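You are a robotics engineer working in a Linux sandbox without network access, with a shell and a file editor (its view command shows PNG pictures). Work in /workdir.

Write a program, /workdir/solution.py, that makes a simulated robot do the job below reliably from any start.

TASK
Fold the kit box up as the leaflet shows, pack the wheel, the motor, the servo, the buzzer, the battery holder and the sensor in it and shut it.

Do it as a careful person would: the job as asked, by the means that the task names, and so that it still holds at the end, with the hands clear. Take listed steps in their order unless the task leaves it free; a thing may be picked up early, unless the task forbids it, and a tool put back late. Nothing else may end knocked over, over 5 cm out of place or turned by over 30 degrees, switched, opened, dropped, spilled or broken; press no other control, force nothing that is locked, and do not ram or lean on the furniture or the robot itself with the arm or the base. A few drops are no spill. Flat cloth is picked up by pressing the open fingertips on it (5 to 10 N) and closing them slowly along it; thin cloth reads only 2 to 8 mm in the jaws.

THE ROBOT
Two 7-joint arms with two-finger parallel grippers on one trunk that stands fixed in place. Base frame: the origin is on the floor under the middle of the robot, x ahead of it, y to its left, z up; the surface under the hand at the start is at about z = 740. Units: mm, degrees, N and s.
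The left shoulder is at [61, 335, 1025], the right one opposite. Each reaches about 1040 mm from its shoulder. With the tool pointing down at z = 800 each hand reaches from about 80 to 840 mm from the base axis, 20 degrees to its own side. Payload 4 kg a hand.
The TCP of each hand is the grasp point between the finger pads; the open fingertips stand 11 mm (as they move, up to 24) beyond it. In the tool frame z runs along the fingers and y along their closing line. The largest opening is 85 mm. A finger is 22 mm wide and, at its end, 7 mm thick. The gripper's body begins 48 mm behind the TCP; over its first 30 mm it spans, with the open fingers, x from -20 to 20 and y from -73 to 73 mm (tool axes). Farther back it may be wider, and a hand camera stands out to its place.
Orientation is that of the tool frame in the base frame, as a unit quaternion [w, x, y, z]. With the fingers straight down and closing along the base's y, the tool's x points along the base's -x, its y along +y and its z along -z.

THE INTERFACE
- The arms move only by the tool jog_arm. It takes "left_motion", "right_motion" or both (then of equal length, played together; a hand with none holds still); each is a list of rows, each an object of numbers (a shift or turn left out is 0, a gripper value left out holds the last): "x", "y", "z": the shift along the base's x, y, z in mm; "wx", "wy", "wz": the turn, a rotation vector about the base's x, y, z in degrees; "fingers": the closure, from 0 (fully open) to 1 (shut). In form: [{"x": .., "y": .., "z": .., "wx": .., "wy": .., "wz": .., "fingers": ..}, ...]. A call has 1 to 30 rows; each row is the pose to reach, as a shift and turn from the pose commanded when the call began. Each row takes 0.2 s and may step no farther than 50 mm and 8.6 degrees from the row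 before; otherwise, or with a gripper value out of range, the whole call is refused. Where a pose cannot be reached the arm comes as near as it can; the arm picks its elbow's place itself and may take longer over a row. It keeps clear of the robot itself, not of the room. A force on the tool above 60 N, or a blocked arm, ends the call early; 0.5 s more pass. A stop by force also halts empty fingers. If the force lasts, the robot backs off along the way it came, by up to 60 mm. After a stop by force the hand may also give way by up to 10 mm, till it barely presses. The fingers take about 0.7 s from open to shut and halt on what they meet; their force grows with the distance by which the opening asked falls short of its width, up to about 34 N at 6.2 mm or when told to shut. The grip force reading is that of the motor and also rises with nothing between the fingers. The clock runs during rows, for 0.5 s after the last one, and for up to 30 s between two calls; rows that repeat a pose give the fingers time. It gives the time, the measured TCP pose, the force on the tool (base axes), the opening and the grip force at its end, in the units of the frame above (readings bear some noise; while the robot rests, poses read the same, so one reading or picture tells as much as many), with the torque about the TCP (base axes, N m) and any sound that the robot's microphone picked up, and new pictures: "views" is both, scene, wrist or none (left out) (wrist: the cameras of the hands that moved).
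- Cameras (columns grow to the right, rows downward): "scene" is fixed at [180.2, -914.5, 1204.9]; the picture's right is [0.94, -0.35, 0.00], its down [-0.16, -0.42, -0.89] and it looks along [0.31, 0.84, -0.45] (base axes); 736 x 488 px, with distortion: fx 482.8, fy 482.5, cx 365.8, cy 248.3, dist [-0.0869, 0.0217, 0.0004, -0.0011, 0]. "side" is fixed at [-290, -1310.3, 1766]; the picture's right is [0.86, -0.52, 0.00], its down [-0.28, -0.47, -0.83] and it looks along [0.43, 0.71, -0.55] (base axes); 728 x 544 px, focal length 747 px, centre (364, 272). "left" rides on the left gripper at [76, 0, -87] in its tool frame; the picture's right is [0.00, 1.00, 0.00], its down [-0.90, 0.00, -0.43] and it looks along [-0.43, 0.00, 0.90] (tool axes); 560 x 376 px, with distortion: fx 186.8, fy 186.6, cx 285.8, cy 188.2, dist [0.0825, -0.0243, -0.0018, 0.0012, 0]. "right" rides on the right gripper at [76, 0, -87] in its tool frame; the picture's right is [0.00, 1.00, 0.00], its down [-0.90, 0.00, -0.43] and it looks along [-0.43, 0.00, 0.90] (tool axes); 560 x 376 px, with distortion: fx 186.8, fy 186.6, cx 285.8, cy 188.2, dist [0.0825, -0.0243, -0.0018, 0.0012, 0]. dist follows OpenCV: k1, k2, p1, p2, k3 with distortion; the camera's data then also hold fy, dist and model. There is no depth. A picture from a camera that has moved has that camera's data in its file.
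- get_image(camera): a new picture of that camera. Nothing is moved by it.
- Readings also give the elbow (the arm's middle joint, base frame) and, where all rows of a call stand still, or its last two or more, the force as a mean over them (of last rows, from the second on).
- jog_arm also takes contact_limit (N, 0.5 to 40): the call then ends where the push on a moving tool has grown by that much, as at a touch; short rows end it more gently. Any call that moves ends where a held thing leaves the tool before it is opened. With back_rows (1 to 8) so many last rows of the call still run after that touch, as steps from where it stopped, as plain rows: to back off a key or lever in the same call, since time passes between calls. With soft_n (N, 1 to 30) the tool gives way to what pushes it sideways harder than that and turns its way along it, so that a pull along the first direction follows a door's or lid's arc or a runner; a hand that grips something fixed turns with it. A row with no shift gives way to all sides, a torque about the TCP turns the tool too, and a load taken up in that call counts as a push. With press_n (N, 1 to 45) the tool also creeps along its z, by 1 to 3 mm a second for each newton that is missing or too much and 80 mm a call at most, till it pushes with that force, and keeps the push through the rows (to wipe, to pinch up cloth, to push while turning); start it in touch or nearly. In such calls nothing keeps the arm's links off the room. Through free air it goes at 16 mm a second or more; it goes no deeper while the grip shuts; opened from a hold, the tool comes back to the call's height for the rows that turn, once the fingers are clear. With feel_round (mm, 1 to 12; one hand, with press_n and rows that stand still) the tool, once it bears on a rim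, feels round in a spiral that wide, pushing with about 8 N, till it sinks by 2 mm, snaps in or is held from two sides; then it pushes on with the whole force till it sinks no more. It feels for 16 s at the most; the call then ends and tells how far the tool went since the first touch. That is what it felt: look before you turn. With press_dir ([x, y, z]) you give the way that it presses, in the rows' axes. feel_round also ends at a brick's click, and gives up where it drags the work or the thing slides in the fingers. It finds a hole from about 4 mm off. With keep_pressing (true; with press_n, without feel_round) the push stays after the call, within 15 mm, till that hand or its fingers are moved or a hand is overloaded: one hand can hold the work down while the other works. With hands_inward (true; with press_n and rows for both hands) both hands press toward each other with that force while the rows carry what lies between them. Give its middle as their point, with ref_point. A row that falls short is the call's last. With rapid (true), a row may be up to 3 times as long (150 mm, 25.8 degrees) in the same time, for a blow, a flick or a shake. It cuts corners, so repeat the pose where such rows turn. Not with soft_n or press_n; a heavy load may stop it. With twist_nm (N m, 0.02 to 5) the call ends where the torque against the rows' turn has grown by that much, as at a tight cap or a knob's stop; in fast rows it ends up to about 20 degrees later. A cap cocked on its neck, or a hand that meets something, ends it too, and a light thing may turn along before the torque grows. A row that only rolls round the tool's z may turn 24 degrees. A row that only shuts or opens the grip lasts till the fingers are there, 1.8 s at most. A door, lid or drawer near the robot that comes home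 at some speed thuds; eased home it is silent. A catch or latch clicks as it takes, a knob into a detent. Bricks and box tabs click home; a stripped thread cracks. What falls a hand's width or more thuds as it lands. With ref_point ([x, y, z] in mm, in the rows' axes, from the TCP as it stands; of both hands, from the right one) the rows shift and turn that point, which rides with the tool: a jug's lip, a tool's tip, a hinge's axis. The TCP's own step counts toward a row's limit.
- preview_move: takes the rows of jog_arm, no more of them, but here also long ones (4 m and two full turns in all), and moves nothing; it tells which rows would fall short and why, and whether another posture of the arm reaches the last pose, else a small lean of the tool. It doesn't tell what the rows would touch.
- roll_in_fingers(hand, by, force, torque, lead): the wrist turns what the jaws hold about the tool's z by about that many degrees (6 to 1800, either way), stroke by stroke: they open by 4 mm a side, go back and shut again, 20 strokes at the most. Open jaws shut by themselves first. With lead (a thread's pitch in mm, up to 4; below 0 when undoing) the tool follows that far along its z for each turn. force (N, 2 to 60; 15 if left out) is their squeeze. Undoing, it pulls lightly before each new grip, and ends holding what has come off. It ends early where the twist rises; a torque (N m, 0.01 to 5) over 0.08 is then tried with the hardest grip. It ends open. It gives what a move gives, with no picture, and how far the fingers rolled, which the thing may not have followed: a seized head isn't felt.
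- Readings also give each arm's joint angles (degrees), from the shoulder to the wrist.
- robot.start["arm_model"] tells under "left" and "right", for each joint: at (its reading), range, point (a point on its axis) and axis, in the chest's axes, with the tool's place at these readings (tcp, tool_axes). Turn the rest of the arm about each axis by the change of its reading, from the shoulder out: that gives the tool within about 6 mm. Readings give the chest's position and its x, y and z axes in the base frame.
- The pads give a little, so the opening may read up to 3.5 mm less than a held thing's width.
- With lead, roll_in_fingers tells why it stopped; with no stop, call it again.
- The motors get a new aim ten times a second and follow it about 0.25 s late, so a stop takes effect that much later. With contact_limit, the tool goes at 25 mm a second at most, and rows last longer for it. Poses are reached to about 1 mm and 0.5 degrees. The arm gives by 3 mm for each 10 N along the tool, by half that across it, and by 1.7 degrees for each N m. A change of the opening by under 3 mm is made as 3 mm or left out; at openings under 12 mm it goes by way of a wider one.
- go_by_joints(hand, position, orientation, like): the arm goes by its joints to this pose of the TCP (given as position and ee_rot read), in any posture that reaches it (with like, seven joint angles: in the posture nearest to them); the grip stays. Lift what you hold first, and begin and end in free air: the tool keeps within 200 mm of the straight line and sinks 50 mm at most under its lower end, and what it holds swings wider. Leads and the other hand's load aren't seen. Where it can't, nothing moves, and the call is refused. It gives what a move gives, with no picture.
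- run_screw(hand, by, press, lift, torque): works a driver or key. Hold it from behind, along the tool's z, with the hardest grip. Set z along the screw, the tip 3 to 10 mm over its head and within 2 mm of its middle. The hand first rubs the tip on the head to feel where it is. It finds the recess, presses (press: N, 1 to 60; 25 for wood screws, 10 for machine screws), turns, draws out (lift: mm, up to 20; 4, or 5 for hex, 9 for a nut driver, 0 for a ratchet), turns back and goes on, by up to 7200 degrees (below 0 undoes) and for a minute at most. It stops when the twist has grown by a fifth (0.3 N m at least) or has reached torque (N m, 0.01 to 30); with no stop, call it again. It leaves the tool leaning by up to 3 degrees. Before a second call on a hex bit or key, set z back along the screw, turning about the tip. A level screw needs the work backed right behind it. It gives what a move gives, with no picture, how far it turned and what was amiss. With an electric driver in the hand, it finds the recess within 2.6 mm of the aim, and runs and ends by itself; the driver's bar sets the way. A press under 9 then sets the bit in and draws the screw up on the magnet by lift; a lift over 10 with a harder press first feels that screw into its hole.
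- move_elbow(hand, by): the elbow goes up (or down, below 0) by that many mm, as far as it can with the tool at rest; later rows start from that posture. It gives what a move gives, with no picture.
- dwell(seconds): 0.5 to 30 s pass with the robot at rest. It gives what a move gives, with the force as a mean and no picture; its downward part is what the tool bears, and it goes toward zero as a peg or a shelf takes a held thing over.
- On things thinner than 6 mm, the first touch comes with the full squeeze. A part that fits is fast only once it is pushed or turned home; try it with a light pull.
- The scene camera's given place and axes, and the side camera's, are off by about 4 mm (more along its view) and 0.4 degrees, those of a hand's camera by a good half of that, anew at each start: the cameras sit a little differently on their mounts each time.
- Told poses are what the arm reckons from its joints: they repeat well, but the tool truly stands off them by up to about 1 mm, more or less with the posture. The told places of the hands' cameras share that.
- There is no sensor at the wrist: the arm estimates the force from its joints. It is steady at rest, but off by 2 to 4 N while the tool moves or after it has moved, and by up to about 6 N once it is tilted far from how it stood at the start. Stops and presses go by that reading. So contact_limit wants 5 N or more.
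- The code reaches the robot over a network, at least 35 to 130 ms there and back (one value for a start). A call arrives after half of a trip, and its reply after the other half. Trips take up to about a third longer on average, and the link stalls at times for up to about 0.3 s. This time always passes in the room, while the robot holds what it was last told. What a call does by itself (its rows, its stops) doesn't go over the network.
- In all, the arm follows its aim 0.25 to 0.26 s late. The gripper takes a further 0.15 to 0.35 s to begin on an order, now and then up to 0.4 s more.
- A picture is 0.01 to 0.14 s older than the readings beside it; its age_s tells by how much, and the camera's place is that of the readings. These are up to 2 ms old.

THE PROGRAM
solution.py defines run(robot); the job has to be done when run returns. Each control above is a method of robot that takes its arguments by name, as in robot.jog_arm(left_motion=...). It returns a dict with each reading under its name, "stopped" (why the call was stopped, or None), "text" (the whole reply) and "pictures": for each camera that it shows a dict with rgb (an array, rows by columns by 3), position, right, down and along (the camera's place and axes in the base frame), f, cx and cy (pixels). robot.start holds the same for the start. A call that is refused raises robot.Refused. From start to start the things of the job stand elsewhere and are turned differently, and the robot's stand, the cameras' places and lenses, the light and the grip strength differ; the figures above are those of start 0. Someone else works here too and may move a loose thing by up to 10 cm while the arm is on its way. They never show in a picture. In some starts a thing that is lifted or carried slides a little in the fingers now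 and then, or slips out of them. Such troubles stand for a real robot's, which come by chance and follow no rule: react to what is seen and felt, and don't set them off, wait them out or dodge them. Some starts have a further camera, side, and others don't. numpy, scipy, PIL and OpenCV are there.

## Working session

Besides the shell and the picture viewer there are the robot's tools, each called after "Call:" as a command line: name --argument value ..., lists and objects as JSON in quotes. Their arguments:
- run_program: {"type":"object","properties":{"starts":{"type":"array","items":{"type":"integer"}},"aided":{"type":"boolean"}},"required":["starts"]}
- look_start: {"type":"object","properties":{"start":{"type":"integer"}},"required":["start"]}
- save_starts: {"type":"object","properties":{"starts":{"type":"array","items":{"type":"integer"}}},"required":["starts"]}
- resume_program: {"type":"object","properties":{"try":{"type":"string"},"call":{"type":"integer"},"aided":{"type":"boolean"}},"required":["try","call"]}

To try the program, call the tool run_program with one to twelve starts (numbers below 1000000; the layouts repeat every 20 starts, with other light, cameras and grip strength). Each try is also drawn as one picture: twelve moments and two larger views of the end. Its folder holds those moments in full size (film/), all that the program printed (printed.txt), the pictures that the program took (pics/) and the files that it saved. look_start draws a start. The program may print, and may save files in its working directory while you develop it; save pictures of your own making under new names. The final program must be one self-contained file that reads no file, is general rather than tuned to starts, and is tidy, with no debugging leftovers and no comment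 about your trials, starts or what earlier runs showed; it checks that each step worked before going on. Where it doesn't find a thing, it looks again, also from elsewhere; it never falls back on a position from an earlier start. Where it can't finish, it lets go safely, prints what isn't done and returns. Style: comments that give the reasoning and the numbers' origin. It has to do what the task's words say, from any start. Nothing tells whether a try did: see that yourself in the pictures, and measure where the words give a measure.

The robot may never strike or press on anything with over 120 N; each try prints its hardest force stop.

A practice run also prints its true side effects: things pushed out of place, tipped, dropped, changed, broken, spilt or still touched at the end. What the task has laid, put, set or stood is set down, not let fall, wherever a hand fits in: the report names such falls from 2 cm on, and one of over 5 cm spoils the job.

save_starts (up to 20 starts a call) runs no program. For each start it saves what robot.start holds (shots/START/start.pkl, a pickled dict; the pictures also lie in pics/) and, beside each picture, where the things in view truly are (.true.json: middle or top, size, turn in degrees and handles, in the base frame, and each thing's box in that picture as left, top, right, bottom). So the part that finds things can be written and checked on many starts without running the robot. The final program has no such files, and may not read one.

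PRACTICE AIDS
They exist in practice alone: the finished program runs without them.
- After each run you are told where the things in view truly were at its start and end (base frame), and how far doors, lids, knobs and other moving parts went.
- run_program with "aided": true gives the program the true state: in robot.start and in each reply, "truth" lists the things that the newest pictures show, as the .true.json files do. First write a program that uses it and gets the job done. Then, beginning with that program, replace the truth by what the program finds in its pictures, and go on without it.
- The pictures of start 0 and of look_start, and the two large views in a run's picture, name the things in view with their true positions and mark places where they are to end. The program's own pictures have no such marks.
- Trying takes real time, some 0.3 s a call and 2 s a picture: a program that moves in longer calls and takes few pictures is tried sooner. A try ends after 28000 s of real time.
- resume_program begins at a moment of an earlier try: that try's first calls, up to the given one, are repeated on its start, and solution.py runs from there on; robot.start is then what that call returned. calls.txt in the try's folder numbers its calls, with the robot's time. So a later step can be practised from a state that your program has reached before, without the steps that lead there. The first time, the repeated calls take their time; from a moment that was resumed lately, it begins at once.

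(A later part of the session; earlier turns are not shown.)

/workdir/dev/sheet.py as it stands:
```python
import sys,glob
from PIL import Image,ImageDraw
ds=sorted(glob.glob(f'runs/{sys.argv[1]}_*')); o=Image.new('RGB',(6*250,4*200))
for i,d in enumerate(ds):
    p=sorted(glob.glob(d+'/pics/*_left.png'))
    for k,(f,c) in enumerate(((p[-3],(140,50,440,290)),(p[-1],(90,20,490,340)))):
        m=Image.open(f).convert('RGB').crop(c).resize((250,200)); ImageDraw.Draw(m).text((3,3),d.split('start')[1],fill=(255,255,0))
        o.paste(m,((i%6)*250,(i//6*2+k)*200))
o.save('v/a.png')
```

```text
truly, at the start (base frame, mm): kit box middle [412.0, -80.0, 741.0], turned -164.0 degrees; wheel middle [518.0, 267.0, 758.0], turned -90.0 degrees; kit box inside top [413.0, -82.0, 743.0], turned -164.0 degrees; motor middle [427.0, 265.0, 760.0], turned 2.0 degrees; servo middle [427.0, 186.0, 759.0], turned -3.0 degrees; buzzer middle [518.0, 183.0, 758.0], turned -5.0 degrees; battery holder middle [330.0, 264.0, 758.0], turned -2.0 degrees; sensor middle [330.0, 184.0, 758.0], turned 3.0 degrees; kit box front wall middle [380.0, 34.0, 741.0], turned to -0.0 degrees (shut 90.0, open 0.0); kit box wall top middle [371.0, 62.0, 741.0], turned to -0.0 degrees (shut 90.0, open 0.0); kit box inner wall middle [363.0, 91.0, 741.0], turned to -0.0 degrees (shut 90.0, open 0.0); kit box right front ear middle [262.0, -1.0, 741.0], turned to -0.0 degrees (shut 90.0, open 0.0); kit box right side middle [294.0, -114.0, 741.0], turned to 0.0 degrees (shut 90.0, open 0.0); kit box left front ear middle [498.0, 67.0, 741.0], turned to -0.0 degrees (shut 90.0, open 0.0); kit box left side middle [531.0, -46.0, 741.0], turned to 0.0 degrees (shut 90.0, open 0.0); kit box back wall middle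 [445.0, -194.0, 741.0], turned to -0.0 degrees (shut 90.0, open 0.0)
truly, at the end (base frame, mm): kit box middle [459.0, -199.0, 741.0], turned 180.0 degrees; wheel middle [404.0, -216.0, 752.0], turned 178.0 degrees; kit box inside top [459.0, -201.0, 743.0], turned 180.0 degrees; motor middle [464.0, -236.0, 754.0], turned -90.0 degrees; servo middle [511.0, -226.0, 753.0], turned 0.0 degrees; buzzer middle [418.0, -156.0, 752.0], turned -90.0 degrees; battery holder middle [471.0, -163.0, 752.0], turned -90.0 degrees; sensor middle [517.0, -169.0, 752.0], turned 0.0 degrees; kit box right lid wing middle [366.0, -203.0, 773.0], turned to 88.1 degrees (shut 90.0, open 0.0); kit box right side middle [362.0, -199.0, 768.0], turned to 89.8 degrees (shut 90.0, open 0.0); kit box lid middle [459.0, -206.0, 793.0], turned to 93.1 degrees (shut 90.0, open 0.0); kit box right back ear middle [392.0, -287.0, 768.0], turned to 89.5 degrees (shut 90.0, open 0.0); kit box right front ear middle [392.0, -111.0, 768.0], turned to 89.6 degrees (shut 90.0, open 0.0); kit box wall top middle [459.0, -111.0, 794.0], turned to 94.7 degrees (shut 90.0, open 0.0); kit box back wall middle [459.0, -292.0, 768.0], turned to 87.7 degrees (shut 90.0, open 0.0); kit box lid flap middle [459.0, -119.0, 770.0], turned to 86.7 degrees (shut 90.0, open 0.0)
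truly, parts that move: kit box front wall turns from 90 (shut) to 0 (open) degrees: -0 at the start, -0 to 90.5 on the way, 89.5 at the end; kit box wall top turns from 90 (shut) to 0 (open) degrees: -0 at the start, -1.1 to 98.4 on the way, 94.7 at the end; kit box inner wall turns from 90 (shut) to 0 (open) degrees: -0 at the start, -1.5 to 108.7 on the way, 84.5 at the end; kit box right front ear turns from 90 (shut) to 0 (open) degrees: -0 at the start, -33 to 156.5 on the way, 89.6 at the end; kit box right side turns from 90 (shut) to 0 (open) degrees: 0 at the start, 0 to 148.1 on the way, 89.8 at the end; kit box left front ear turns from 90 (shut) to 0 (open) degrees: -0 at the start, -57.8 to 156.7 on the way, 89.6 at the end; kit box left side turns from 90 (shut) to 0 (open) degrees: 0 at the start, 0 to 154.7 on the way, 89.8 at the end; kit box back wall turns from 90 (shut) to 0 (open) degrees: -0 at the start, -0 to 90.5 on the way, 87.7 at the end
The battery holder has slipped out of the fingers.
The box is folded, packed and shut.

start 23496: the program ran to its end; ended at 1206 s after 510 calls; force stops 0; side effects: none; picture: runs/119_start23496/film.png
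truly, at the start (base frame, mm): kit box middle [382.0, -95.0, 741.0], turned 168.0 degrees; wheel middle [469.0, 286.0, 758.0], turned -84.0 degrees; kit box inside top [382.0, -97.0, 743.0], turned 168.0 degrees; motor middle [378.0, 275.0, 760.0], turned 8.0 degrees; servo middle [386.0, 196.0, 759.0], turned 3.0 degrees; buzzer middle [478.0, 203.0, 758.0], turned 1.0 degrees; battery holder middle [282.0, 265.0, 758.0], turned 4.0 degrees; sensor middle [291.0, 185.0, 758.0], turned 9.0 degrees; kit box left side middle [502.0, -121.0, 741.0], turned to 0.0 degrees (shut 90.0, open 0.0); kit box left front ear middle [527.0, -6.0, 741.0], turned to -0.0 degrees (shut 90.0, open 0.0); kit box front wall middle [407.0, 21.0, 741.0], turned to -0.0 degrees (shut 90.0, open 0.0); kit box wall top middle [413.0, 50.0, 741.0], turned to -0.0 degrees (shut 90.0, open 0.0); kit box inner wall middle [419.0, 79.0, 741.0], turned to -0.0 degrees (shut 90.0, open 0.0); kit box left back ear middle [478.0, -236.0, 741.0], turned to 0.0 degrees (shut 90.0, open 0.0); kit box back wall middle [357.0, -211.0, 741.0], turned to -0.0 degrees (shut 90.0, open 0.0); kit box right side middle [262.0, -69.0, 741.0], turned to 0.0 degrees (shut 90.0, open 0.0)
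truly, at the end (base frame, mm): kit box middle [449.0, -198.0, 741.0], turned 180.0 degrees; wheel middle [393.0, -216.0, 752.0], turned -144.0 degrees; kit box inside top [449.0, -200.0, 743.0], turned 180.0 degrees; motor middle [453.0, -236.0, 754.0], turned -90.0 degrees; servo middle [500.0, -223.0, 753.0], turned 0.0 degrees; buzzer middle [406.0, -154.0, 752.0], turned -88.0 degrees; battery holder middle [461.0, -162.0, 752.0], turned 90.0 degrees; sensor middle [504.0, -166.0, 752.0], turned 0.0 degrees; kit box right lid wing middle [358.0, -202.0, 772.0], turned to 92.0 degrees (shut 90.0, open 0.0); kit box right side middle [353.0, -198.0, 768.0], turned to 89.4 degrees (shut 90.0, open 0.0); kit box lid middle [449.0, -205.0, 793.0], turned to 93.2 degrees (shut 90.0, open 0.0); kit box right back ear middle [382.0, -287.0, 768.0], turned to 89.5 degrees (shut 90.0, open 0.0); kit box right front ear middle [382.0, -110.0, 768.0], turned to 89.6 degrees (shut 90.0, open 0.0); kit box wall top middle [450.0, -110.0, 794.0], turned to 91.6 degrees (shut 90.0, open 0.0); kit box back wall middle [449.0, -291.0, 768.0], turned to 87.7 degrees (shut 90.0, open 0.0); kit box lid flap middle [450.0, -118.0, 770.0], turned to 86.6 degrees (shut 90.0, open 0.0)
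truly, parts that move: kit box left side turns from 90 (shut) to 0 (open) degrees: 0 at the start, 0 to 155.1 on the way, 89.8 at the end; kit box left front ear turns from 90 (shut) to 0 (open) degrees: -0 at the start, -59.1 to 156.2 on the way, 89.6 at the end; kit box front wall turns from 90 (shut) to 0 (open) degrees: -0 at the start, -0 to 90.5 on the way, 89.5 at the end; kit box wall top turns from 90 (shut) to 0 (open) degrees: -0 at the start, -0 to 98 on the way, 91.6 at the end; kit box inner wall turns from 90 (shut) to 0 (open) degrees: -0 at the start, -0 to 108.5 on the way, 87.6 at the end; kit box left back ear turns from 90 (shut) to 0 (open) degrees: 0 at the start, -59.1 to 156.3 on the way, 89.5 at the end; kit box back wall turns from 90 (shut) to 0 (open) degrees: -0 at the start, -0 to 90.5 on the way, 87.7 at the end; kit box right side turns from 90 (shut) to 0 (open) degrees: 0 at the start, 0 to 147.9 on the way, 89.4 at the end
The servo isn't where it was seen.
The box is folded, packed and shut.

start 23617: the program ran to its end; ended at 1171 s after 515 calls; force stops 0; side effects: none; picture: runs/119_start23617/film.png
truly, at the start (base frame, mm): kit box middle [458.0, -98.0, 741.0], turned -179.0 degrees; wheel middle [369.0, 191.0, 758.0], turned 88.0 degrees; kit box inside top [458.0, -100.0, 743.0], turned -179.0 degrees; motor middle [460.0, 190.0, 760.0], turned 180.0 degrees; servo middle [463.0, 269.0, 759.0], turned 175.0 degrees; buzzer middle [372.0, 275.0, 758.0], turned 173.0 degrees; battery holder middle [557.0, 186.0, 758.0], turned 176.0 degrees; sensor middle [560.0, 266.0, 758.0], turned -179.0 degrees; kit box right side middle [335.0, -101.0, 741.0], turned to 0.0 degrees (shut 90.0,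 open 0.0); kit box right front ear middle [332.0, 16.0, 741.0], turned to -0.0 degrees (shut 90.0, open 0.0); kit box front wall middle [455.0, 20.0, 741.0], turned to -0.0 degrees (shut 90.0, open 0.0); kit box wall top middle [454.0, 50.0, 741.0], turned to -0.0 degrees (shut 90.0, open 0.0); kit box inner wall middle [454.0, 79.0, 741.0], turned to -0.0 degrees (shut 90.0, open 0.0); kit box right back ear middle [338.0, -219.0, 741.0], turned to 0.0 degrees (shut 90.0, open 0.0); kit box back wall middle [461.0, -216.0, 741.0], turned to -0.0 degrees (shut 90.0, open 0.0); kit box left side middle [581.0, -95.0, 741.0], turned to 0.0 degrees (shut 90.0, open 0.0)
truly, at the end (base frame, mm): kit box middle [462.0, -199.0, 741.0], turned -180.0 degrees; wheel middle [408.0, -217.0, 752.0], turned 72.0 degrees; kit box inside top [462.0, -201.0, 743.0], turned -180.0 degrees; motor middle [467.0, -239.0, 754.0], turned 90.0 degrees; servo middle [513.0, -226.0, 753.0], turned -180.0 degrees; buzzer middle [420.0, -157.0, 752.0], turned 89.0 degrees; battery holder middle [474.0, -165.0, 752.0], turned 90.0 degrees; sensor middle [520.0, -169.0, 752.0], turned -180.0 degrees; kit box right lid wing middle [369.0, -203.0, 773.0], turned to 88.0 degrees (shut 90.0, open 0.0); kit box right side middle [365.0, -199.0, 768.0], turned to 89.6 degrees (shut 90.0, open 0.0); kit box lid middle [462.0, -206.0, 794.0], turned to 92.9 degrees (shut 90.0, open 0.0); kit box right back ear middle [395.0, -288.0, 768.0], turned to 89.5 degrees (shut 90.0, open 0.0); kit box right front ear middle [394.0, -111.0, 768.0], turned to 89.6 degrees (shut 90.0, open 0.0); kit box wall top middle [462.0, -111.0, 794.0], turned to 93.3 degrees (shut 90.0, open 0.0); kit box back wall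 middle [462.0, -292.0, 768.0], turned to 87.6 degrees (shut 90.0, open 0.0); kit box lid flap middle [462.0, -119.0, 771.0], turned to 86.8 degrees (shut 90.0, open 0.0)
truly, parts that move: kit box right side turns from 90 (shut) to 0 (open) degrees: 0 at the start, 0 to 147.4 on the way, 89.6 at the end; kit box right front ear turns from 90 (shut) to 0 (open) degrees: -0 at the start, -30 to 155.9 on the way, 89.6 at the end; kit box front wall turns from 90 (shut) to 0 (open) degrees: -0 at the start, -0 to 90.5 on the way, 89.5 at the end; kit box wall top turns from 90 (shut) to 0 (open) degrees: -0 at the start, -0.1 to 98.2 on the way, 93.3 at the end; kit box inner wall turns from 90 (shut) to 0 (open) degrees: -0 at the start, -0.6 to 108.6 on the way, 85.9 at the end; kit box right back ear turns from 90 (shut) to 0 (open) degrees: 0 at the start, -29.9 to 156.6 on the way, 89.5 at the end; kit box back wall turns from 90 (shut) to 0 (open) degrees: -0 at the start, -0 to 90.5 on the way, 87.6 at the end; kit box left side turns from 90 (shut) to 0 (open) degrees: 0 at the start, 0 to 151.6 on the way, 89.7 at the end
The grip on the servo has failed.
The servo isn't where it was seen.
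The box is folded, packed and shut.

start 23738: the program ran to its end; ended at 1270 s after 526 calls; force stops 0; side effects: none; picture: runs/119_start23738/film.png
truly, at the start (base frame, mm): kit box middle [376.0, -79.0, 741.0], turned -179.0 degrees; wheel middle [544.0, 255.0, 758.0], turned -131.0 degrees; kit box inside top [376.0, -81.0, 743.0], turned -179.0 degrees; motor middle [473.0, 314.0, 760.0], turned -39.0 degrees; servo middle [421.0, 254.0, 759.0], turned -44.0 degrees; buzzer middle [488.0, 192.0, 758.0], turned -46.0 degrees; battery holder middle [401.0, 377.0, 758.0], turned -43.0 degrees; sensor middle [348.0, 317.0, 758.0], turned -38.0 degrees; kit box left side middle [499.0, -78.0, 741.0], turned to 0.0 degrees (shut 90.0, open 0.0); kit box left front ear middle [497.0, 40.0, 741.0], turned to -0.0 degrees (shut 90.0, open 0.0); kit box front wall middle [374.0, 39.0, 741.0], turned to -0.0 degrees (shut 90.0, open 0.0); kit box wall top middle [374.0, 69.0, 741.0], turned to -0.0 degrees (shut 90.0, open 0.0); goods board middle [441.0, 289.0, 744.0], turned -131.0 degrees; kit box inner wall middle [373.0, 98.0, 741.0], turned to -0.0 degrees (shut 90.0, open 0.0); kit box left back ear middle [500.0, -195.0, 741.0], turned to 0.0 degrees (shut 90.0, open 0.0); kit box back wall middle [377.0, -197.0, 741.0], turned to -0.0 degrees (shut 90.0, open 0.0)
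truly, at the end (base frame, mm): kit box middle [441.0, -193.0, 741.0], turned 179.0 degrees; wheel middle [389.0, -212.0, 752.0], turned -145.0 degrees; kit box inside top [441.0, -195.0, 743.0], turned 179.0 degrees; motor middle [446.0, -229.0, 754.0], turned -91.0 degrees; servo middle [491.0, -220.0, 753.0], turned 0.0 degrees; buzzer middle [401.0, -149.0, 752.0], turned -93.0 degrees; battery holder middle [454.0, -159.0, 752.0], turned -91.0 degrees; sensor middle [501.0, -163.0, 752.0], turned -1.0 degrees; kit box right lid wing middle [350.0, -196.0, 773.0], turned to 91.4 degrees (shut 90.0, open 0.0); kit box right side middle [345.0, -192.0, 768.0], turned to 89.6 degrees (shut 90.0, open 0.0); kit box lid middle [441.0, -200.0, 794.0], turned to 92.9 degrees (shut 90.0, open 0.0); kit box right back ear middle [373.0, -281.0, 768.0], turned to 89.5 degrees (shut 90.0, open 0.0); kit box right front ear middle [375.0, -104.0, 768.0], turned to 89.6 degrees (shut 90.0, open 0.0); kit box wall top middle [442.0, -105.0, 794.0], turned to 93.3 degrees (shut 90.0, open 0.0); kit box back wall middle [440.0, -286.0, 768.0], turned to 87.7 degrees (shut 90.0, open 0.0); kit box lid flap middle [442.0, -113.0, 771.0], turned to 86.8 degrees (shut 90.0, open 0.0)
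truly, parts that move: kit box left side turns from 90 (shut) to 0 (open) degrees: 0 at the start, 0 to 155 on the way, 89.7 at the end; kit box left front ear turns from 90 (shut) to 0 (open) degrees: -0 at the start, -58.7 to 156.7 on the way, 89.6 at the end; kit box front wall turns from 90 (shut) to 0 (open) degrees: -0 at the start, -0 to 90.5 on the way, 89.5 at the end; kit box wall top turns from 90 (shut) to 0 (open) degrees: -0 at the start, -0.4 to 98.1 on the way, 93.3 at the end; kit box inner wall turns from 90 (shut) to 0 (open) degrees: -0 at the start, -1.2 to 109.2 on the way, 86 at the end; kit box left back ear turns from 90 (shut) to 0 (open) degrees: 0 at the start, -58.7 to 156.2 on the way, 89.5 at the end; kit box back wall turns from 90 (shut) to 0 (open) degrees: -0 at the start, -0 to 90.5 on the way, 87.7 at the end; kit box right back ear turns from 90 (shut) to 0 (open) degrees: 0 at the start, -33.7 to 156.2 on the way, 89.5 at the end
The box is folded, packed and shut.

start 23859: the program ran to its end; ended at 1147 s after 505 calls; force stops 0; side effects: none; picture: runs/119_start23859/film.png
truly, at the start (base frame, mm): kit box middle [419.0, -126.0, 741.0], turned -168.0 degrees; wheel middle [415.0, 381.0, 758.0], turned -16.0 degrees; kit box inside top [419.0, -127.0, 743.0], turned -168.0 degrees; motor middle [393.0, 292.0, 760.0], turned 76.0 degrees; servo middle [469.0, 271.0, 759.0], turned 71.0 degrees; buzzer middle [496.0, 358.0, 758.0], turned 69.0 degrees; battery holder middle [367.0, 199.0, 758.0], turned 72.0 degrees; sensor middle [444.0, 178.0, 758.0], turned 77.0 degrees; kit box front wall middle [395.0, -10.0, 741.0], turned to -0.0 degrees (shut 90.0, open 0.0); kit box wall top middle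 [389.0, 19.0, 741.0], turned to -0.0 degrees (shut 90.0, open 0.0); kit box inner wall middle [383.0, 48.0, 741.0], turned to -0.0 degrees (shut 90.0, open 0.0); kit box right front ear middle [274.0, -36.0, 741.0], turned to -0.0 degrees (shut 90.0, open 0.0); kit box left front ear middle [515.0, 14.0, 741.0], turned to -0.0 degrees (shut 90.0, open 0.0); kit box right side middle [298.0, -151.0, 741.0], turned to 0.0 degrees (shut 90.0, open 0.0); kit box left side middle [539.0, -101.0, 741.0], turned to 0.0 degrees (shut 90.0, open 0.0); goods board middle [429.0, 273.0, 744.0], turned -16.0 degrees
truly, at the end (base frame, mm): kit box middle [457.0, -194.0, 741.0], turned 180.0 degrees; wheel middle [404.0, -213.0, 752.0], turned 0.0 degrees; kit box inside top [457.0, -196.0, 743.0], turned 180.0 degrees; motor middle [462.0, -232.0, 754.0], turned 89.0 degrees; servo middle [508.0, -221.0, 753.0], turned 0.0 degrees; buzzer middle [417.0, -152.0, 752.0], turned 81.0 degrees; battery holder middle [470.0, -158.0, 752.0], turned 90.0 degrees; sensor middle [516.0, -164.0, 752.0], turned 0.0 degrees; kit box right lid wing middle [366.0, -198.0, 772.0], turned to 91.9 degrees (shut 90.0, open 0.0); kit box right side middle [361.0, -194.0, 768.0], turned to 89.7 degrees (shut 90.0, open 0.0); kit box lid middle [457.0, -201.0, 793.0], turned to 93.1 degrees (shut 90.0, open 0.0); kit box right back ear middle [390.0, -283.0, 768.0], turned to 89.5 degrees (shut 90.0, open 0.0); kit box back wall middle [457.0, -287.0, 768.0], turned to 87.7 degrees (shut 90.0, open 0.0); kit box right front ear middle [390.0, -106.0, 768.0], turned to 89.6 degrees (shut 90.0, open 0.0); kit box wall top middle [458.0, -106.0, 794.0], turned to 94.1 degrees (shut 90.0, open 0.0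); kit box lid flap middle [458.0, -114.0, 770.0], turned to 86.6 degrees (shut 90.0, open 0.0)
truly, parts that move: kit box front wall turns from 90 (shut) to 0 (open) degrees: -0 at the start, -0 to 90.5 on the way, 89.5 at the end; kit box wall top turns from 90 (shut) to 0 (open) degrees: -0 at the start, -0 to 98.3 on the way, 94.1 at the end; kit box inner wall turns from 90 (shut) to 0 (open) degrees: -0 at the start, -0.5 to 108.6 on the way, 85.2 at the end; kit box right front ear turns from 90 (shut) to 0 (open) degrees: -0 at the start, -34.4 to 155.9 on the way, 89.6 at the end; kit box left front ear turns from 90 (shut) to 0 (open) degrees: -0 at the start, -55.3 to 156.3 on the way, 89.6 at the end; kit box right side turns from 90 (shut) to 0 (open) degrees: 0 at the start, 0 to 148.4 on the way, 89.7 at the end; kit box left side turns from 90 (shut) to 0 (open) degrees: 0 at the start, 0 to 154 on the way, 89.7 at the end; kit box back wall turns from 90 (shut) to 0 (open) degrees: -0 at the start, -0 to 90.5 on the way, 87.7 at the end
The box is folded, packed and shut.

start 23983: the program ran to its end; ended at 1174 s after 510 calls; force stops 0; side effects: none; picture: runs/119_start23983/film.png
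truly, at the start (base frame, mm): kit box middle [512.0, -100.0, 741.0], turned -167.0 degrees; wheel middle [406.0, 249.0, 758.0], turned 89.0 degrees; kit box inside top [512.0, -101.0, 743.0], turned -167.0 degrees; motor middle [497.0, 249.0, 760.0], turned -179.0 degrees; servo middle [499.0, 328.0, 759.0], turned 176.0 degrees; buzzer middle [407.0, 333.0, 758.0], turned 174.0 degrees; battery holder middle [594.0, 248.0, 758.0], turned 177.0 degrees; sensor middle [595.0, 328.0, 758.0], turned -178.0 degrees; kit box right front ear middle [366.0, -12.0, 741.0], turned to -0.0 degrees (shut 90.0, open 0.0); kit box right side middle [392.0, -127.0, 741.0], turned to 0.0 degrees (shut 90.0, open 0.0); kit box front wall middle [486.0, 16.0, 741.0], turned to -0.0 degrees (shut 90.0, open 0.0); kit box wall top middle [479.0, 45.0, 741.0], turned to -0.0 degrees (shut 90.0, open 0.0); kit box inner wall middle [473.0, 73.0, 741.0], turned to -0.0 degrees (shut 90.0, open 0.0); goods board middle [506.0, 289.0, 744.0], turned 89.0 degrees; kit box right back ear middle [418.0, -242.0, 741.0], turned to 0.0 degrees (shut 90.0, open 0.0); kit box left front ear middle [606.0, 42.0, 741.0], turned to -0.0 degrees (shut 90.0, open 0.0)
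truly, at the end (base frame, mm): kit box middle [458.0, -198.0, 741.0], turned 180.0 degrees; wheel middle [404.0, -214.0, 752.0], turned -55.0 degrees; kit box inside top [458.0, -199.0, 743.0], turned 180.0 degrees; motor middle [462.0, -237.0, 754.0], turned 90.0 degrees; servo middle [509.0, -224.0, 753.0], turned 179.0 degrees; buzzer middle [416.0, -157.0, 752.0], turned 90.0 degrees; battery holder middle [470.0, -165.0, 752.0], turned 89.0 degrees; sensor middle [518.0, -168.0, 752.0], turned 179.0 degrees; kit box right lid wing middle [366.0, -201.0, 773.0], turned to 89.7 degrees (shut 90.0, open 0.0); kit box right side middle [362.0, -197.0, 768.0], turned to 89.8 degrees (shut 90.0, open 0.0); kit box lid middle [458.0, -205.0, 794.0], turned to 93.0 degrees (shut 90.0, open 0.0); kit box right back ear middle [390.0, -286.0, 768.0], turned to 89.5 degrees (shut 90.0, open 0.0); kit box right front ear middle [392.0, -109.0, 768.0], turned to 89.6 degrees (shut 90.0, open 0.0); kit box wall top middle [459.0, -109.0, 794.0], turned to 94.6 degrees (shut 90.0, open 0.0); kit box back wall middle [458.0, -290.0, 768.0], turned to 87.6 degrees (shut 90.0, open 0.0); kit box lid flap middle [459.0, -117.0, 770.0], turned to 86.8 degrees (shut 90.0, open 0.0)
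truly, parts that move: kit box right front ear turns from 90 (shut) to 0 (open) degrees: -0 at the start, -36.9 to 156.1 on the way, 89.6 at the end; kit box right side turns from 90 (shut) to 0 (open) degrees: 0 at the start, 0 to 149 on the way, 89.8 at the end; kit box front wall turns from 90 (shut) to 0 (open) degrees: -0 at the start, -0 to 90.5 on the way, 89.5 at the end; kit box wall top turns from 90 (shut) to 0 (open) degrees: -0 at the start, -0 to 97.8 on the way, 94.6 at the end; kit box inner wall turns from 90 (shut) to 0 (open) degrees: -0 at the start, -0 to 108.7 on the way, 84.6 at the end; kit box right back ear turns from 90 (shut) to 0 (open) degrees: 0 at the start, -36.9 to 156.6 on the way, 89.5 at the end; kit box left front ear turns from 90 (shut) to 0 (open) degrees: -0 at the start, -43 to 155.4 on the way, 89.6 at the end; kit box back wall turns from 90 (shut) to 0 (open) degrees: -0 at the start, -0 to 90.5 on the way, 87.6 at the end
The wheel has slipped out of the fingers.
The box is folded, packed and shut.

start 24104: the program ran to its end; ended at 1084 s after 491 calls; force stops 0; side effects: none; picture: runs/119_start24104/film.png
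truly, at the start (base frame, mm): kit box middle [517.0, -138.0, 741.0], turned 178.0 degrees; wheel middle [622.0, 239.0, 758.0], turned -112.0 degrees; kit box inside top [517.0, -140.0, 743.0], turned 178.0 degrees; motor middle [536.0, 271.0, 760.0], turned -20.0 degrees; servo middle [507.0, 198.0, 759.0], turned -25.0 degrees; buzzer middle [591.0, 161.0, 758.0], turned -27.0 degrees; battery holder middle [446.0, 307.0, 758.0], turned -24.0 degrees; sensor middle [417.0, 232.0, 758.0], turned -19.0 degrees; kit box front wall middle [521.0, -20.0, 741.0], turned to -0.0 degrees (shut 90.0, open 0.0); kit box wall top middle [522.0, 10.0, 741.0], turned to -0.0 degrees (shut 90.0, open 0.0); kit box left side middle [640.0, -142.0, 741.0], turned to 0.0 degrees (shut 90.0, open 0.0); kit box left front ear middle [644.0, -24.0, 741.0], turned to -0.0 degrees (shut 90.0, open 0.0); kit box inner wall middle [523.0, 40.0, 741.0], turned to -0.0 degrees (shut 90.0, open 0.0); goods board middle [513.0, 237.0, 744.0], turned -112.0 degrees; kit box right side middle [394.0, -134.0, 741.0], turned to 0.0 degrees (shut 90.0, open 0.0); kit box right front ear middle [398.0, -17.0, 741.0], turned to -0.0 degrees (shut 90.0, open 0.0)
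truly, at the end (base frame, mm): kit box middle [460.0, -194.0, 741.0], turned -180.0 degrees; wheel middle [406.0, -212.0, 752.0], turned 144.0 degrees; kit box inside top [460.0, -196.0, 743.0], turned -180.0 degrees; motor middle [466.0, -231.0, 754.0], turned -90.0 degrees; servo middle [513.0, -219.0, 753.0], turned 0.0 degrees; buzzer middle [419.0, -152.0, 752.0], turned -97.0 degrees; battery holder middle [473.0, -159.0, 752.0], turned -89.0 degrees; sensor middle [520.0, -163.0, 752.0], turned 1.0 degrees; kit box right lid wing middle [368.0, -199.0, 773.0], turned to 90.4 degrees (shut 90.0, open 0.0); kit box right side middle [363.0, -195.0, 768.0], turned to 89.4 degrees (shut 90.0, open 0.0); kit box lid middle [460.0, -201.0, 794.0], turned to 92.8 degrees (shut 90.0, open 0.0); kit box right back ear middle [394.0, -283.0, 768.0], turned to 89.5 degrees (shut 90.0, open 0.0); kit box back wall middle [461.0, -287.0, 768.0], turned to 87.6 degrees (shut 90.0, open 0.0); kit box right front ear middle [392.0, -106.0, 768.0], turned to 89.6 degrees (shut 90.0, open 0.0); kit box wall top middle [459.0, -105.0, 794.0], turned to 91.1 degrees (shut 90.0, open 0.0); kit box lid flap middle [460.0, -114.0, 771.0], turned to 87.0 degrees (shut 90.0, open 0.0)
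truly, parts that move: kit box front wall turns from 90 (shut) to 0 (open) degrees: -0 at the start, -0 to 90.6 on the way, 89.5 at the end; kit box wall top turns from 90 (shut) to 0 (open) degrees: -0 at the start, -0.3 to 98.2 on the way, 91.1 at the end; kit box left side turns from 90 (shut) to 0 (open) degrees: 0 at the start, 0 to 152.4 on the way, 89.4 at the end; kit box left front ear turns from 90 (shut) to 0 (open) degrees: -0 at the start, -49.4 to 156.3 on the way, 89.6 at the end; kit box inner wall turns from 90 (shut) to 0 (open) degrees: -0 at the start, -1 to 108.2 on the way, 88.1 at the end; kit box right side turns from 90 (shut) to 0 (open) degrees: 0 at the start, 0 to 147.4 on the way, 89.4 at the end; kit box right front ear turns from 90 (shut) to 0 (open) degrees: -0 at the start, -29.7 to 156.4 on the way, 89.6 at the end; kit box back wall turns from 90 (shut) to 0 (open) degrees: -0 at the start, -0 to 90.5 on the way, 87.6 at the end
The servo isn't where it was seen.
The box is folded, packed and shut.

start 24226: the program ran to its end; ended at 1135 s after 505 calls; force stops 0; side effects: none; picture: runs/119_start24226/film.png
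truly, at the start (base frame, mm): kit box middle [454.0, -112.0, 741.0], turned -158.0 degrees; wheel middle [541.0, 137.0, 758.0], turned 157.0 degrees; kit box inside top [454.0, -113.0, 743.0], turned -158.0 degrees; motor middle [575.0, 222.0, 760.0], turned -111.0 degrees; servo middle [503.0, 254.0, 759.0], turned -116.0 degrees; buzzer middle [464.0, 171.0, 758.0], turned -118.0 degrees; battery holder middle [614.0, 310.0, 758.0], turned -115.0 degrees; sensor middle [540.0, 342.0, 758.0], turned -110.0 degrees; goods board middle [542.0, 246.0, 744.0], turned 157.0 degrees; kit box front wall middle [410.0, -2.0, 741.0], turned to -0.0 degrees (shut 90.0, open 0.0); kit box wall top middle [398.0, 26.0, 741.0], turned to -0.0 degrees (shut 90.0, open 0.0); kit box right front ear middle [296.0, -48.0, 741.0], turned to -0.0 degrees (shut 90.0, open 0.0); kit box inner wall middle [387.0, 53.0, 741.0], turned to -0.0 degrees (shut 90.0, open 0.0); kit box right side middle [339.0, -158.0, 741.0], turned to 0.0 degrees (shut 90.0, open 0.0); kit box left front ear middle [524.0, 43.0, 741.0], turned to -0.0 degrees (shut 90.0, open 0.0); kit box left side middle [568.0, -66.0, 741.0], turned to 0.0 degrees (shut 90.0, open 0.0)
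truly, at the end (base frame, mm): kit box middle [460.0, -192.0, 741.0], turned 179.0 degrees; wheel middle [405.0, -209.0, 752.0], turned 143.0 degrees; kit box inside top [460.0, -194.0, 743.0], turned 179.0 degrees; motor middle [464.0, -228.0, 754.0], turned -91.0 degrees; servo middle [510.0, -219.0, 753.0], turned -180.0 degrees; buzzer middle [419.0, -148.0, 752.0], turned -92.0 degrees; battery holder middle [471.0, -157.0, 752.0], turned -90.0 degrees; sensor middle [518.0, -162.0, 752.0], turned 179.0 degrees; kit box right lid wing middle [369.0, -195.0, 772.0], turned to 93.2 degrees (shut 90.0, open 0.0); kit box right side middle [363.0, -191.0, 768.0], turned to 89.7 degrees (shut 90.0, open 0.0); kit box lid middle [460.0, -199.0, 793.0], turned to 93.4 degrees (shut 90.0, open 0.0); kit box right back ear middle [391.0, -280.0, 768.0], turned to 89.5 degrees (shut 90.0, open 0.0); kit box back wall middle [459.0, -285.0, 768.0], turned to 87.7 degrees (shut 90.0, open 0.0); kit box right front ear middle [393.0, -103.0, 768.0], turned to 89.6 degrees (shut 90.0, open 0.0); kit box wall top middle [461.0, -104.0, 794.0], turned to 94.0 degrees (shut 90.0, open 0.0); kit box lid flap middle [461.0, -112.0, 769.0], turned to 86.4 degrees (shut 90.0, open 0.0)
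truly, parts that move: kit box front wall turns from 90 (shut) to 0 (open) degrees: -0 at the start, -0 to 90.6 on the way, 89.5 at the end; kit box wall top turns from 90 (shut) to 0 (open) degrees: -0 at the start, -0 to 98.3 on the way, 94 at the end; kit box right front ear turns from 90 (shut) to 0 (open) degrees: -0 at the start, -35.9 to 156.6 on the way, 89.6 at the end; kit box inner wall turns from 90 (shut) to 0 (open) degrees: -0 at the start, -0 to 108.8 on the way, 85.2 at the end; kit box right side turns from 90 (shut) to 0 (open) degrees: 0 at the start, 0 to 148.8 on the way, 89.7 at the end; kit box left front ear turns from 90 (shut) to 0 (open) degrees: -0 at the start, -48.1 to 155.9 on the way, 89.6 at the end; kit box left side turns from 90 (shut) to 0 (open) degrees: 0 at the start, 0 to 152 on the way, 89.7 at the end; kit box back wall turns from 90 (shut) to 0 (open) degrees: -0 at the start, -0 to 90.5 on the way, 87.7 at the end
The box is folded, packed and shut.

start 24354: the program ran to its end; ended at 1205 s after 518 calls; force stops 0; side effects: none; picture: runs/119_start24354/film.png
truly, at the start (base frame, mm): kit box middle [441.0, -40.0, 741.0], turned -173.0 degrees; wheel middle [553.0, 321.0, 758.0], turned -144.0 degrees; kit box inside top [441.0, -41.0, 743.0], turned -173.0 degrees; motor middle [497.0, 394.0, 760.0], turned -52.0 degrees; servo middle [433.0, 348.0, 759.0], turned -57.0 degrees; buzzer middle [485.0, 272.0, 758.0], turned -59.0 degrees; battery holder middle [440.0, 472.0, 758.0], turned -56.0 degrees; sensor middle [376.0, 425.0, 758.0], turned -51.0 degrees; kit box front wall middle [427.0, 78.0, 741.0], turned to -0.0 degrees (shut 90.0, open 0.0); kit box right front ear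 middle [305.0, 63.0, 741.0], turned to -0.0 degrees (shut 90.0, open 0.0); kit box right side middle [318.0, -54.0, 741.0], turned to 0.0 degrees (shut 90.0, open 0.0); kit box wall top middle [423.0, 108.0, 741.0], turned to -0.0 degrees (shut 90.0, open 0.0); kit box inner wall middle [420.0, 137.0, 741.0], turned to -0.0 degrees (shut 90.0, open 0.0); goods board middle [460.0, 377.0, 744.0], turned -144.0 degrees; kit box left front ear middle [549.0, 92.0, 741.0], turned to -0.0 degrees (shut 90.0, open 0.0); kit box back wall middle [455.0, -157.0, 741.0], turned to -0.0 degrees (shut 90.0, open 0.0)
truly, at the end (base frame, mm): kit box middle [459.0, -199.0, 741.0], turned 179.0 degrees; wheel middle [405.0, -216.0, 752.0], turned 124.0 degrees; kit box inside top [459.0, -201.0, 743.0], turned 179.0 degrees; motor middle [464.0, -235.0, 754.0], turned -91.0 degrees; servo middle [510.0, -227.0, 753.0], turned 179.0 degrees; buzzer middle [419.0, -155.0, 752.0], turned -103.0 degrees; battery holder middle [473.0, -164.0, 752.0], turned -92.0 degrees; sensor middle [518.0, -170.0, 752.0], turned 179.0 degrees; kit box right lid wing middle [368.0, -201.0, 773.0], turned to 90.7 degrees (shut 90.0, open 0.0); kit box right side middle [363.0, -197.0, 768.0], turned to 89.8 degrees (shut 90.0, open 0.0); kit box lid middle [459.0, -206.0, 794.0], turned to 92.8 degrees (shut 90.0, open 0.0); kit box right back ear middle [390.0, -286.0, 768.0], turned to 89.5 degrees (shut 90.0, open 0.0); kit box right front ear middle [394.0, -109.0, 768.0], turned to 89.6 degrees (shut 90.0, open 0.0); kit box wall top middle [462.0, -111.0, 794.0], turned to 94.1 degrees (shut 90.0, open 0.0); kit box back wall middle [457.0, -292.0, 768.0], turned to 87.6 degrees (shut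 90.0, open 0.0); kit box lid flap middle [461.0, -119.0, 771.0], turned to 86.9 degrees (shut 90.0, open 0.0)
truly, parts that move: kit box front wall turns from 90 (shut) to 0 (open) degrees: -0 at the start, -0 to 90.6 on the way, 89.5 at the end; kit box right front ear turns from 90 (shut) to 0 (open) degrees: -0 at the start, -35.4 to 156.2 on the way, 89.6 at the end; kit box right side turns from 90 (shut) to 0 (open) degrees: 0 at the start, 0 to 148.7 on the way, 89.8 at the end; kit box wall top turns from 90 (shut) to 0 (open) degrees: -0 at the start, -0.7 to 98.4 on the way, 94.1 at the end; kit box inner wall turns from 90 (shut) to 0 (open) degrees: -0 at the start, -1 to 108.8 on the way, 85.1 at the end; kit box left front ear turns from 90 (shut) to 0 (open) degrees: -0 at the start, -51.5 to 156.7 on the way, 89.6 at the end; kit box back wall turns from 90 (shut) to 0 (open) degrees: -0 at the start, -0 to 90.5 on the way, 87.6 at the end; kit box right back ear turns from 90 (shut) to 0 (open) degrees: 0 at the start, -35.3 to 156.3 on the way, 89.5 at the end
The wheel isn't where it was seen.
The box is folded, packed and shut.
```

```bash
cd /workdir && python3 dev/sheet.py 119; cat runs/118_*/printed.txt runs/119_*/printed.txt | sed -E 's/(wheel|motor|servo|buzzer|battery holder|sensor)/PART/' | sort | uniq -c; md5sum solution.py runs/119_start24354/solution.py runs/118_start21000/solution.py
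```

```text
      1 Freeing the hands: the holding fingers have slipped off
      1 Not yet right: the lid's far wing.
      4 The PART has slipped out of the fingers.
     11 The PART isn't where it was seen.
     24 The box is folded, packed and shut.
      4 The grip on the PART has failed.
782d641b57bc8c96c7d1b0c903324469  solution.py
782d641b57bc8c96c7d1b0c903324469  runs/119_start24354/solution.py
782d641b57bc8c96c7d1b0c903324469  runs/118_start21000/solution.py
```

View /workdir/v/a.png

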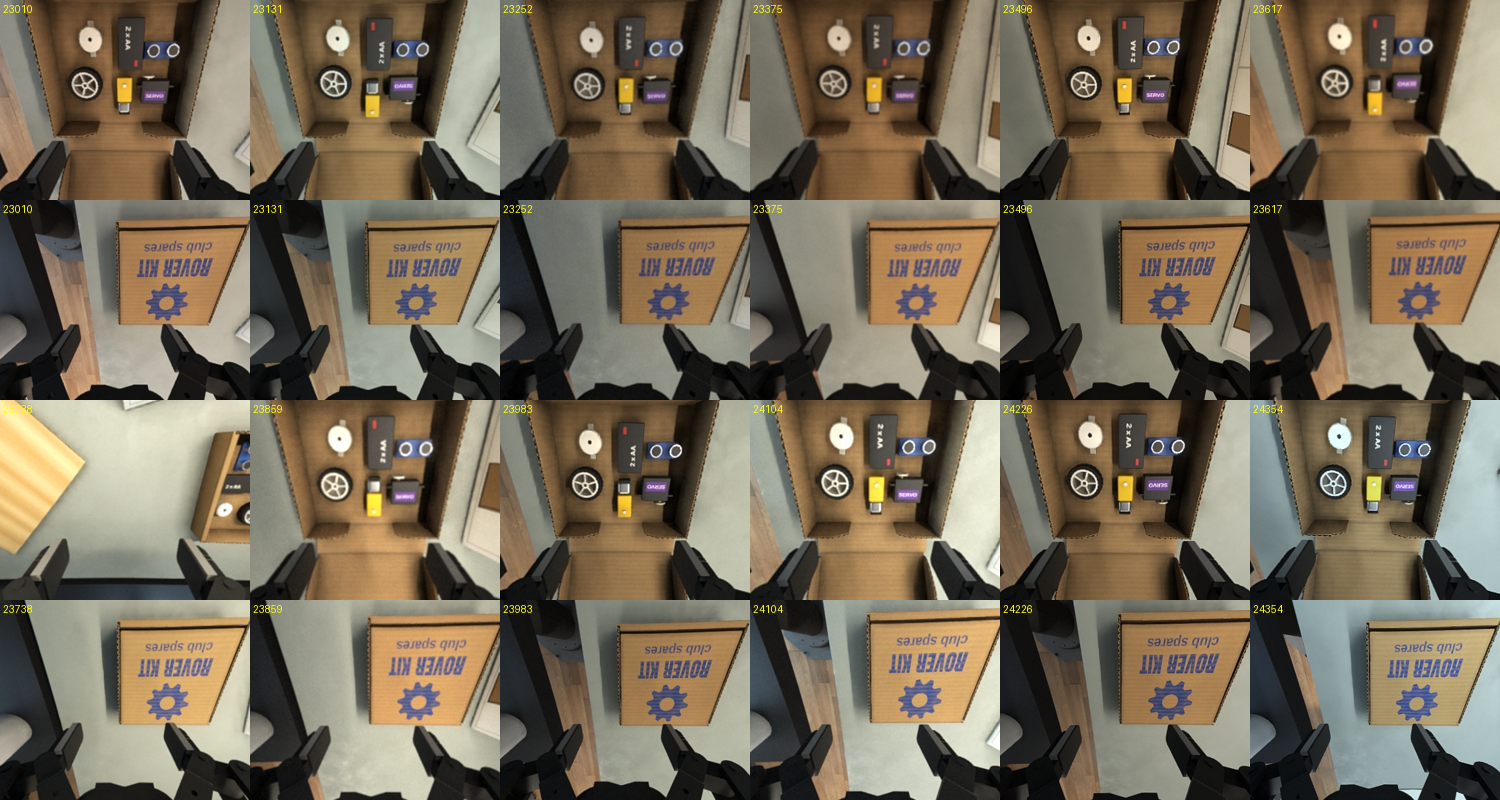

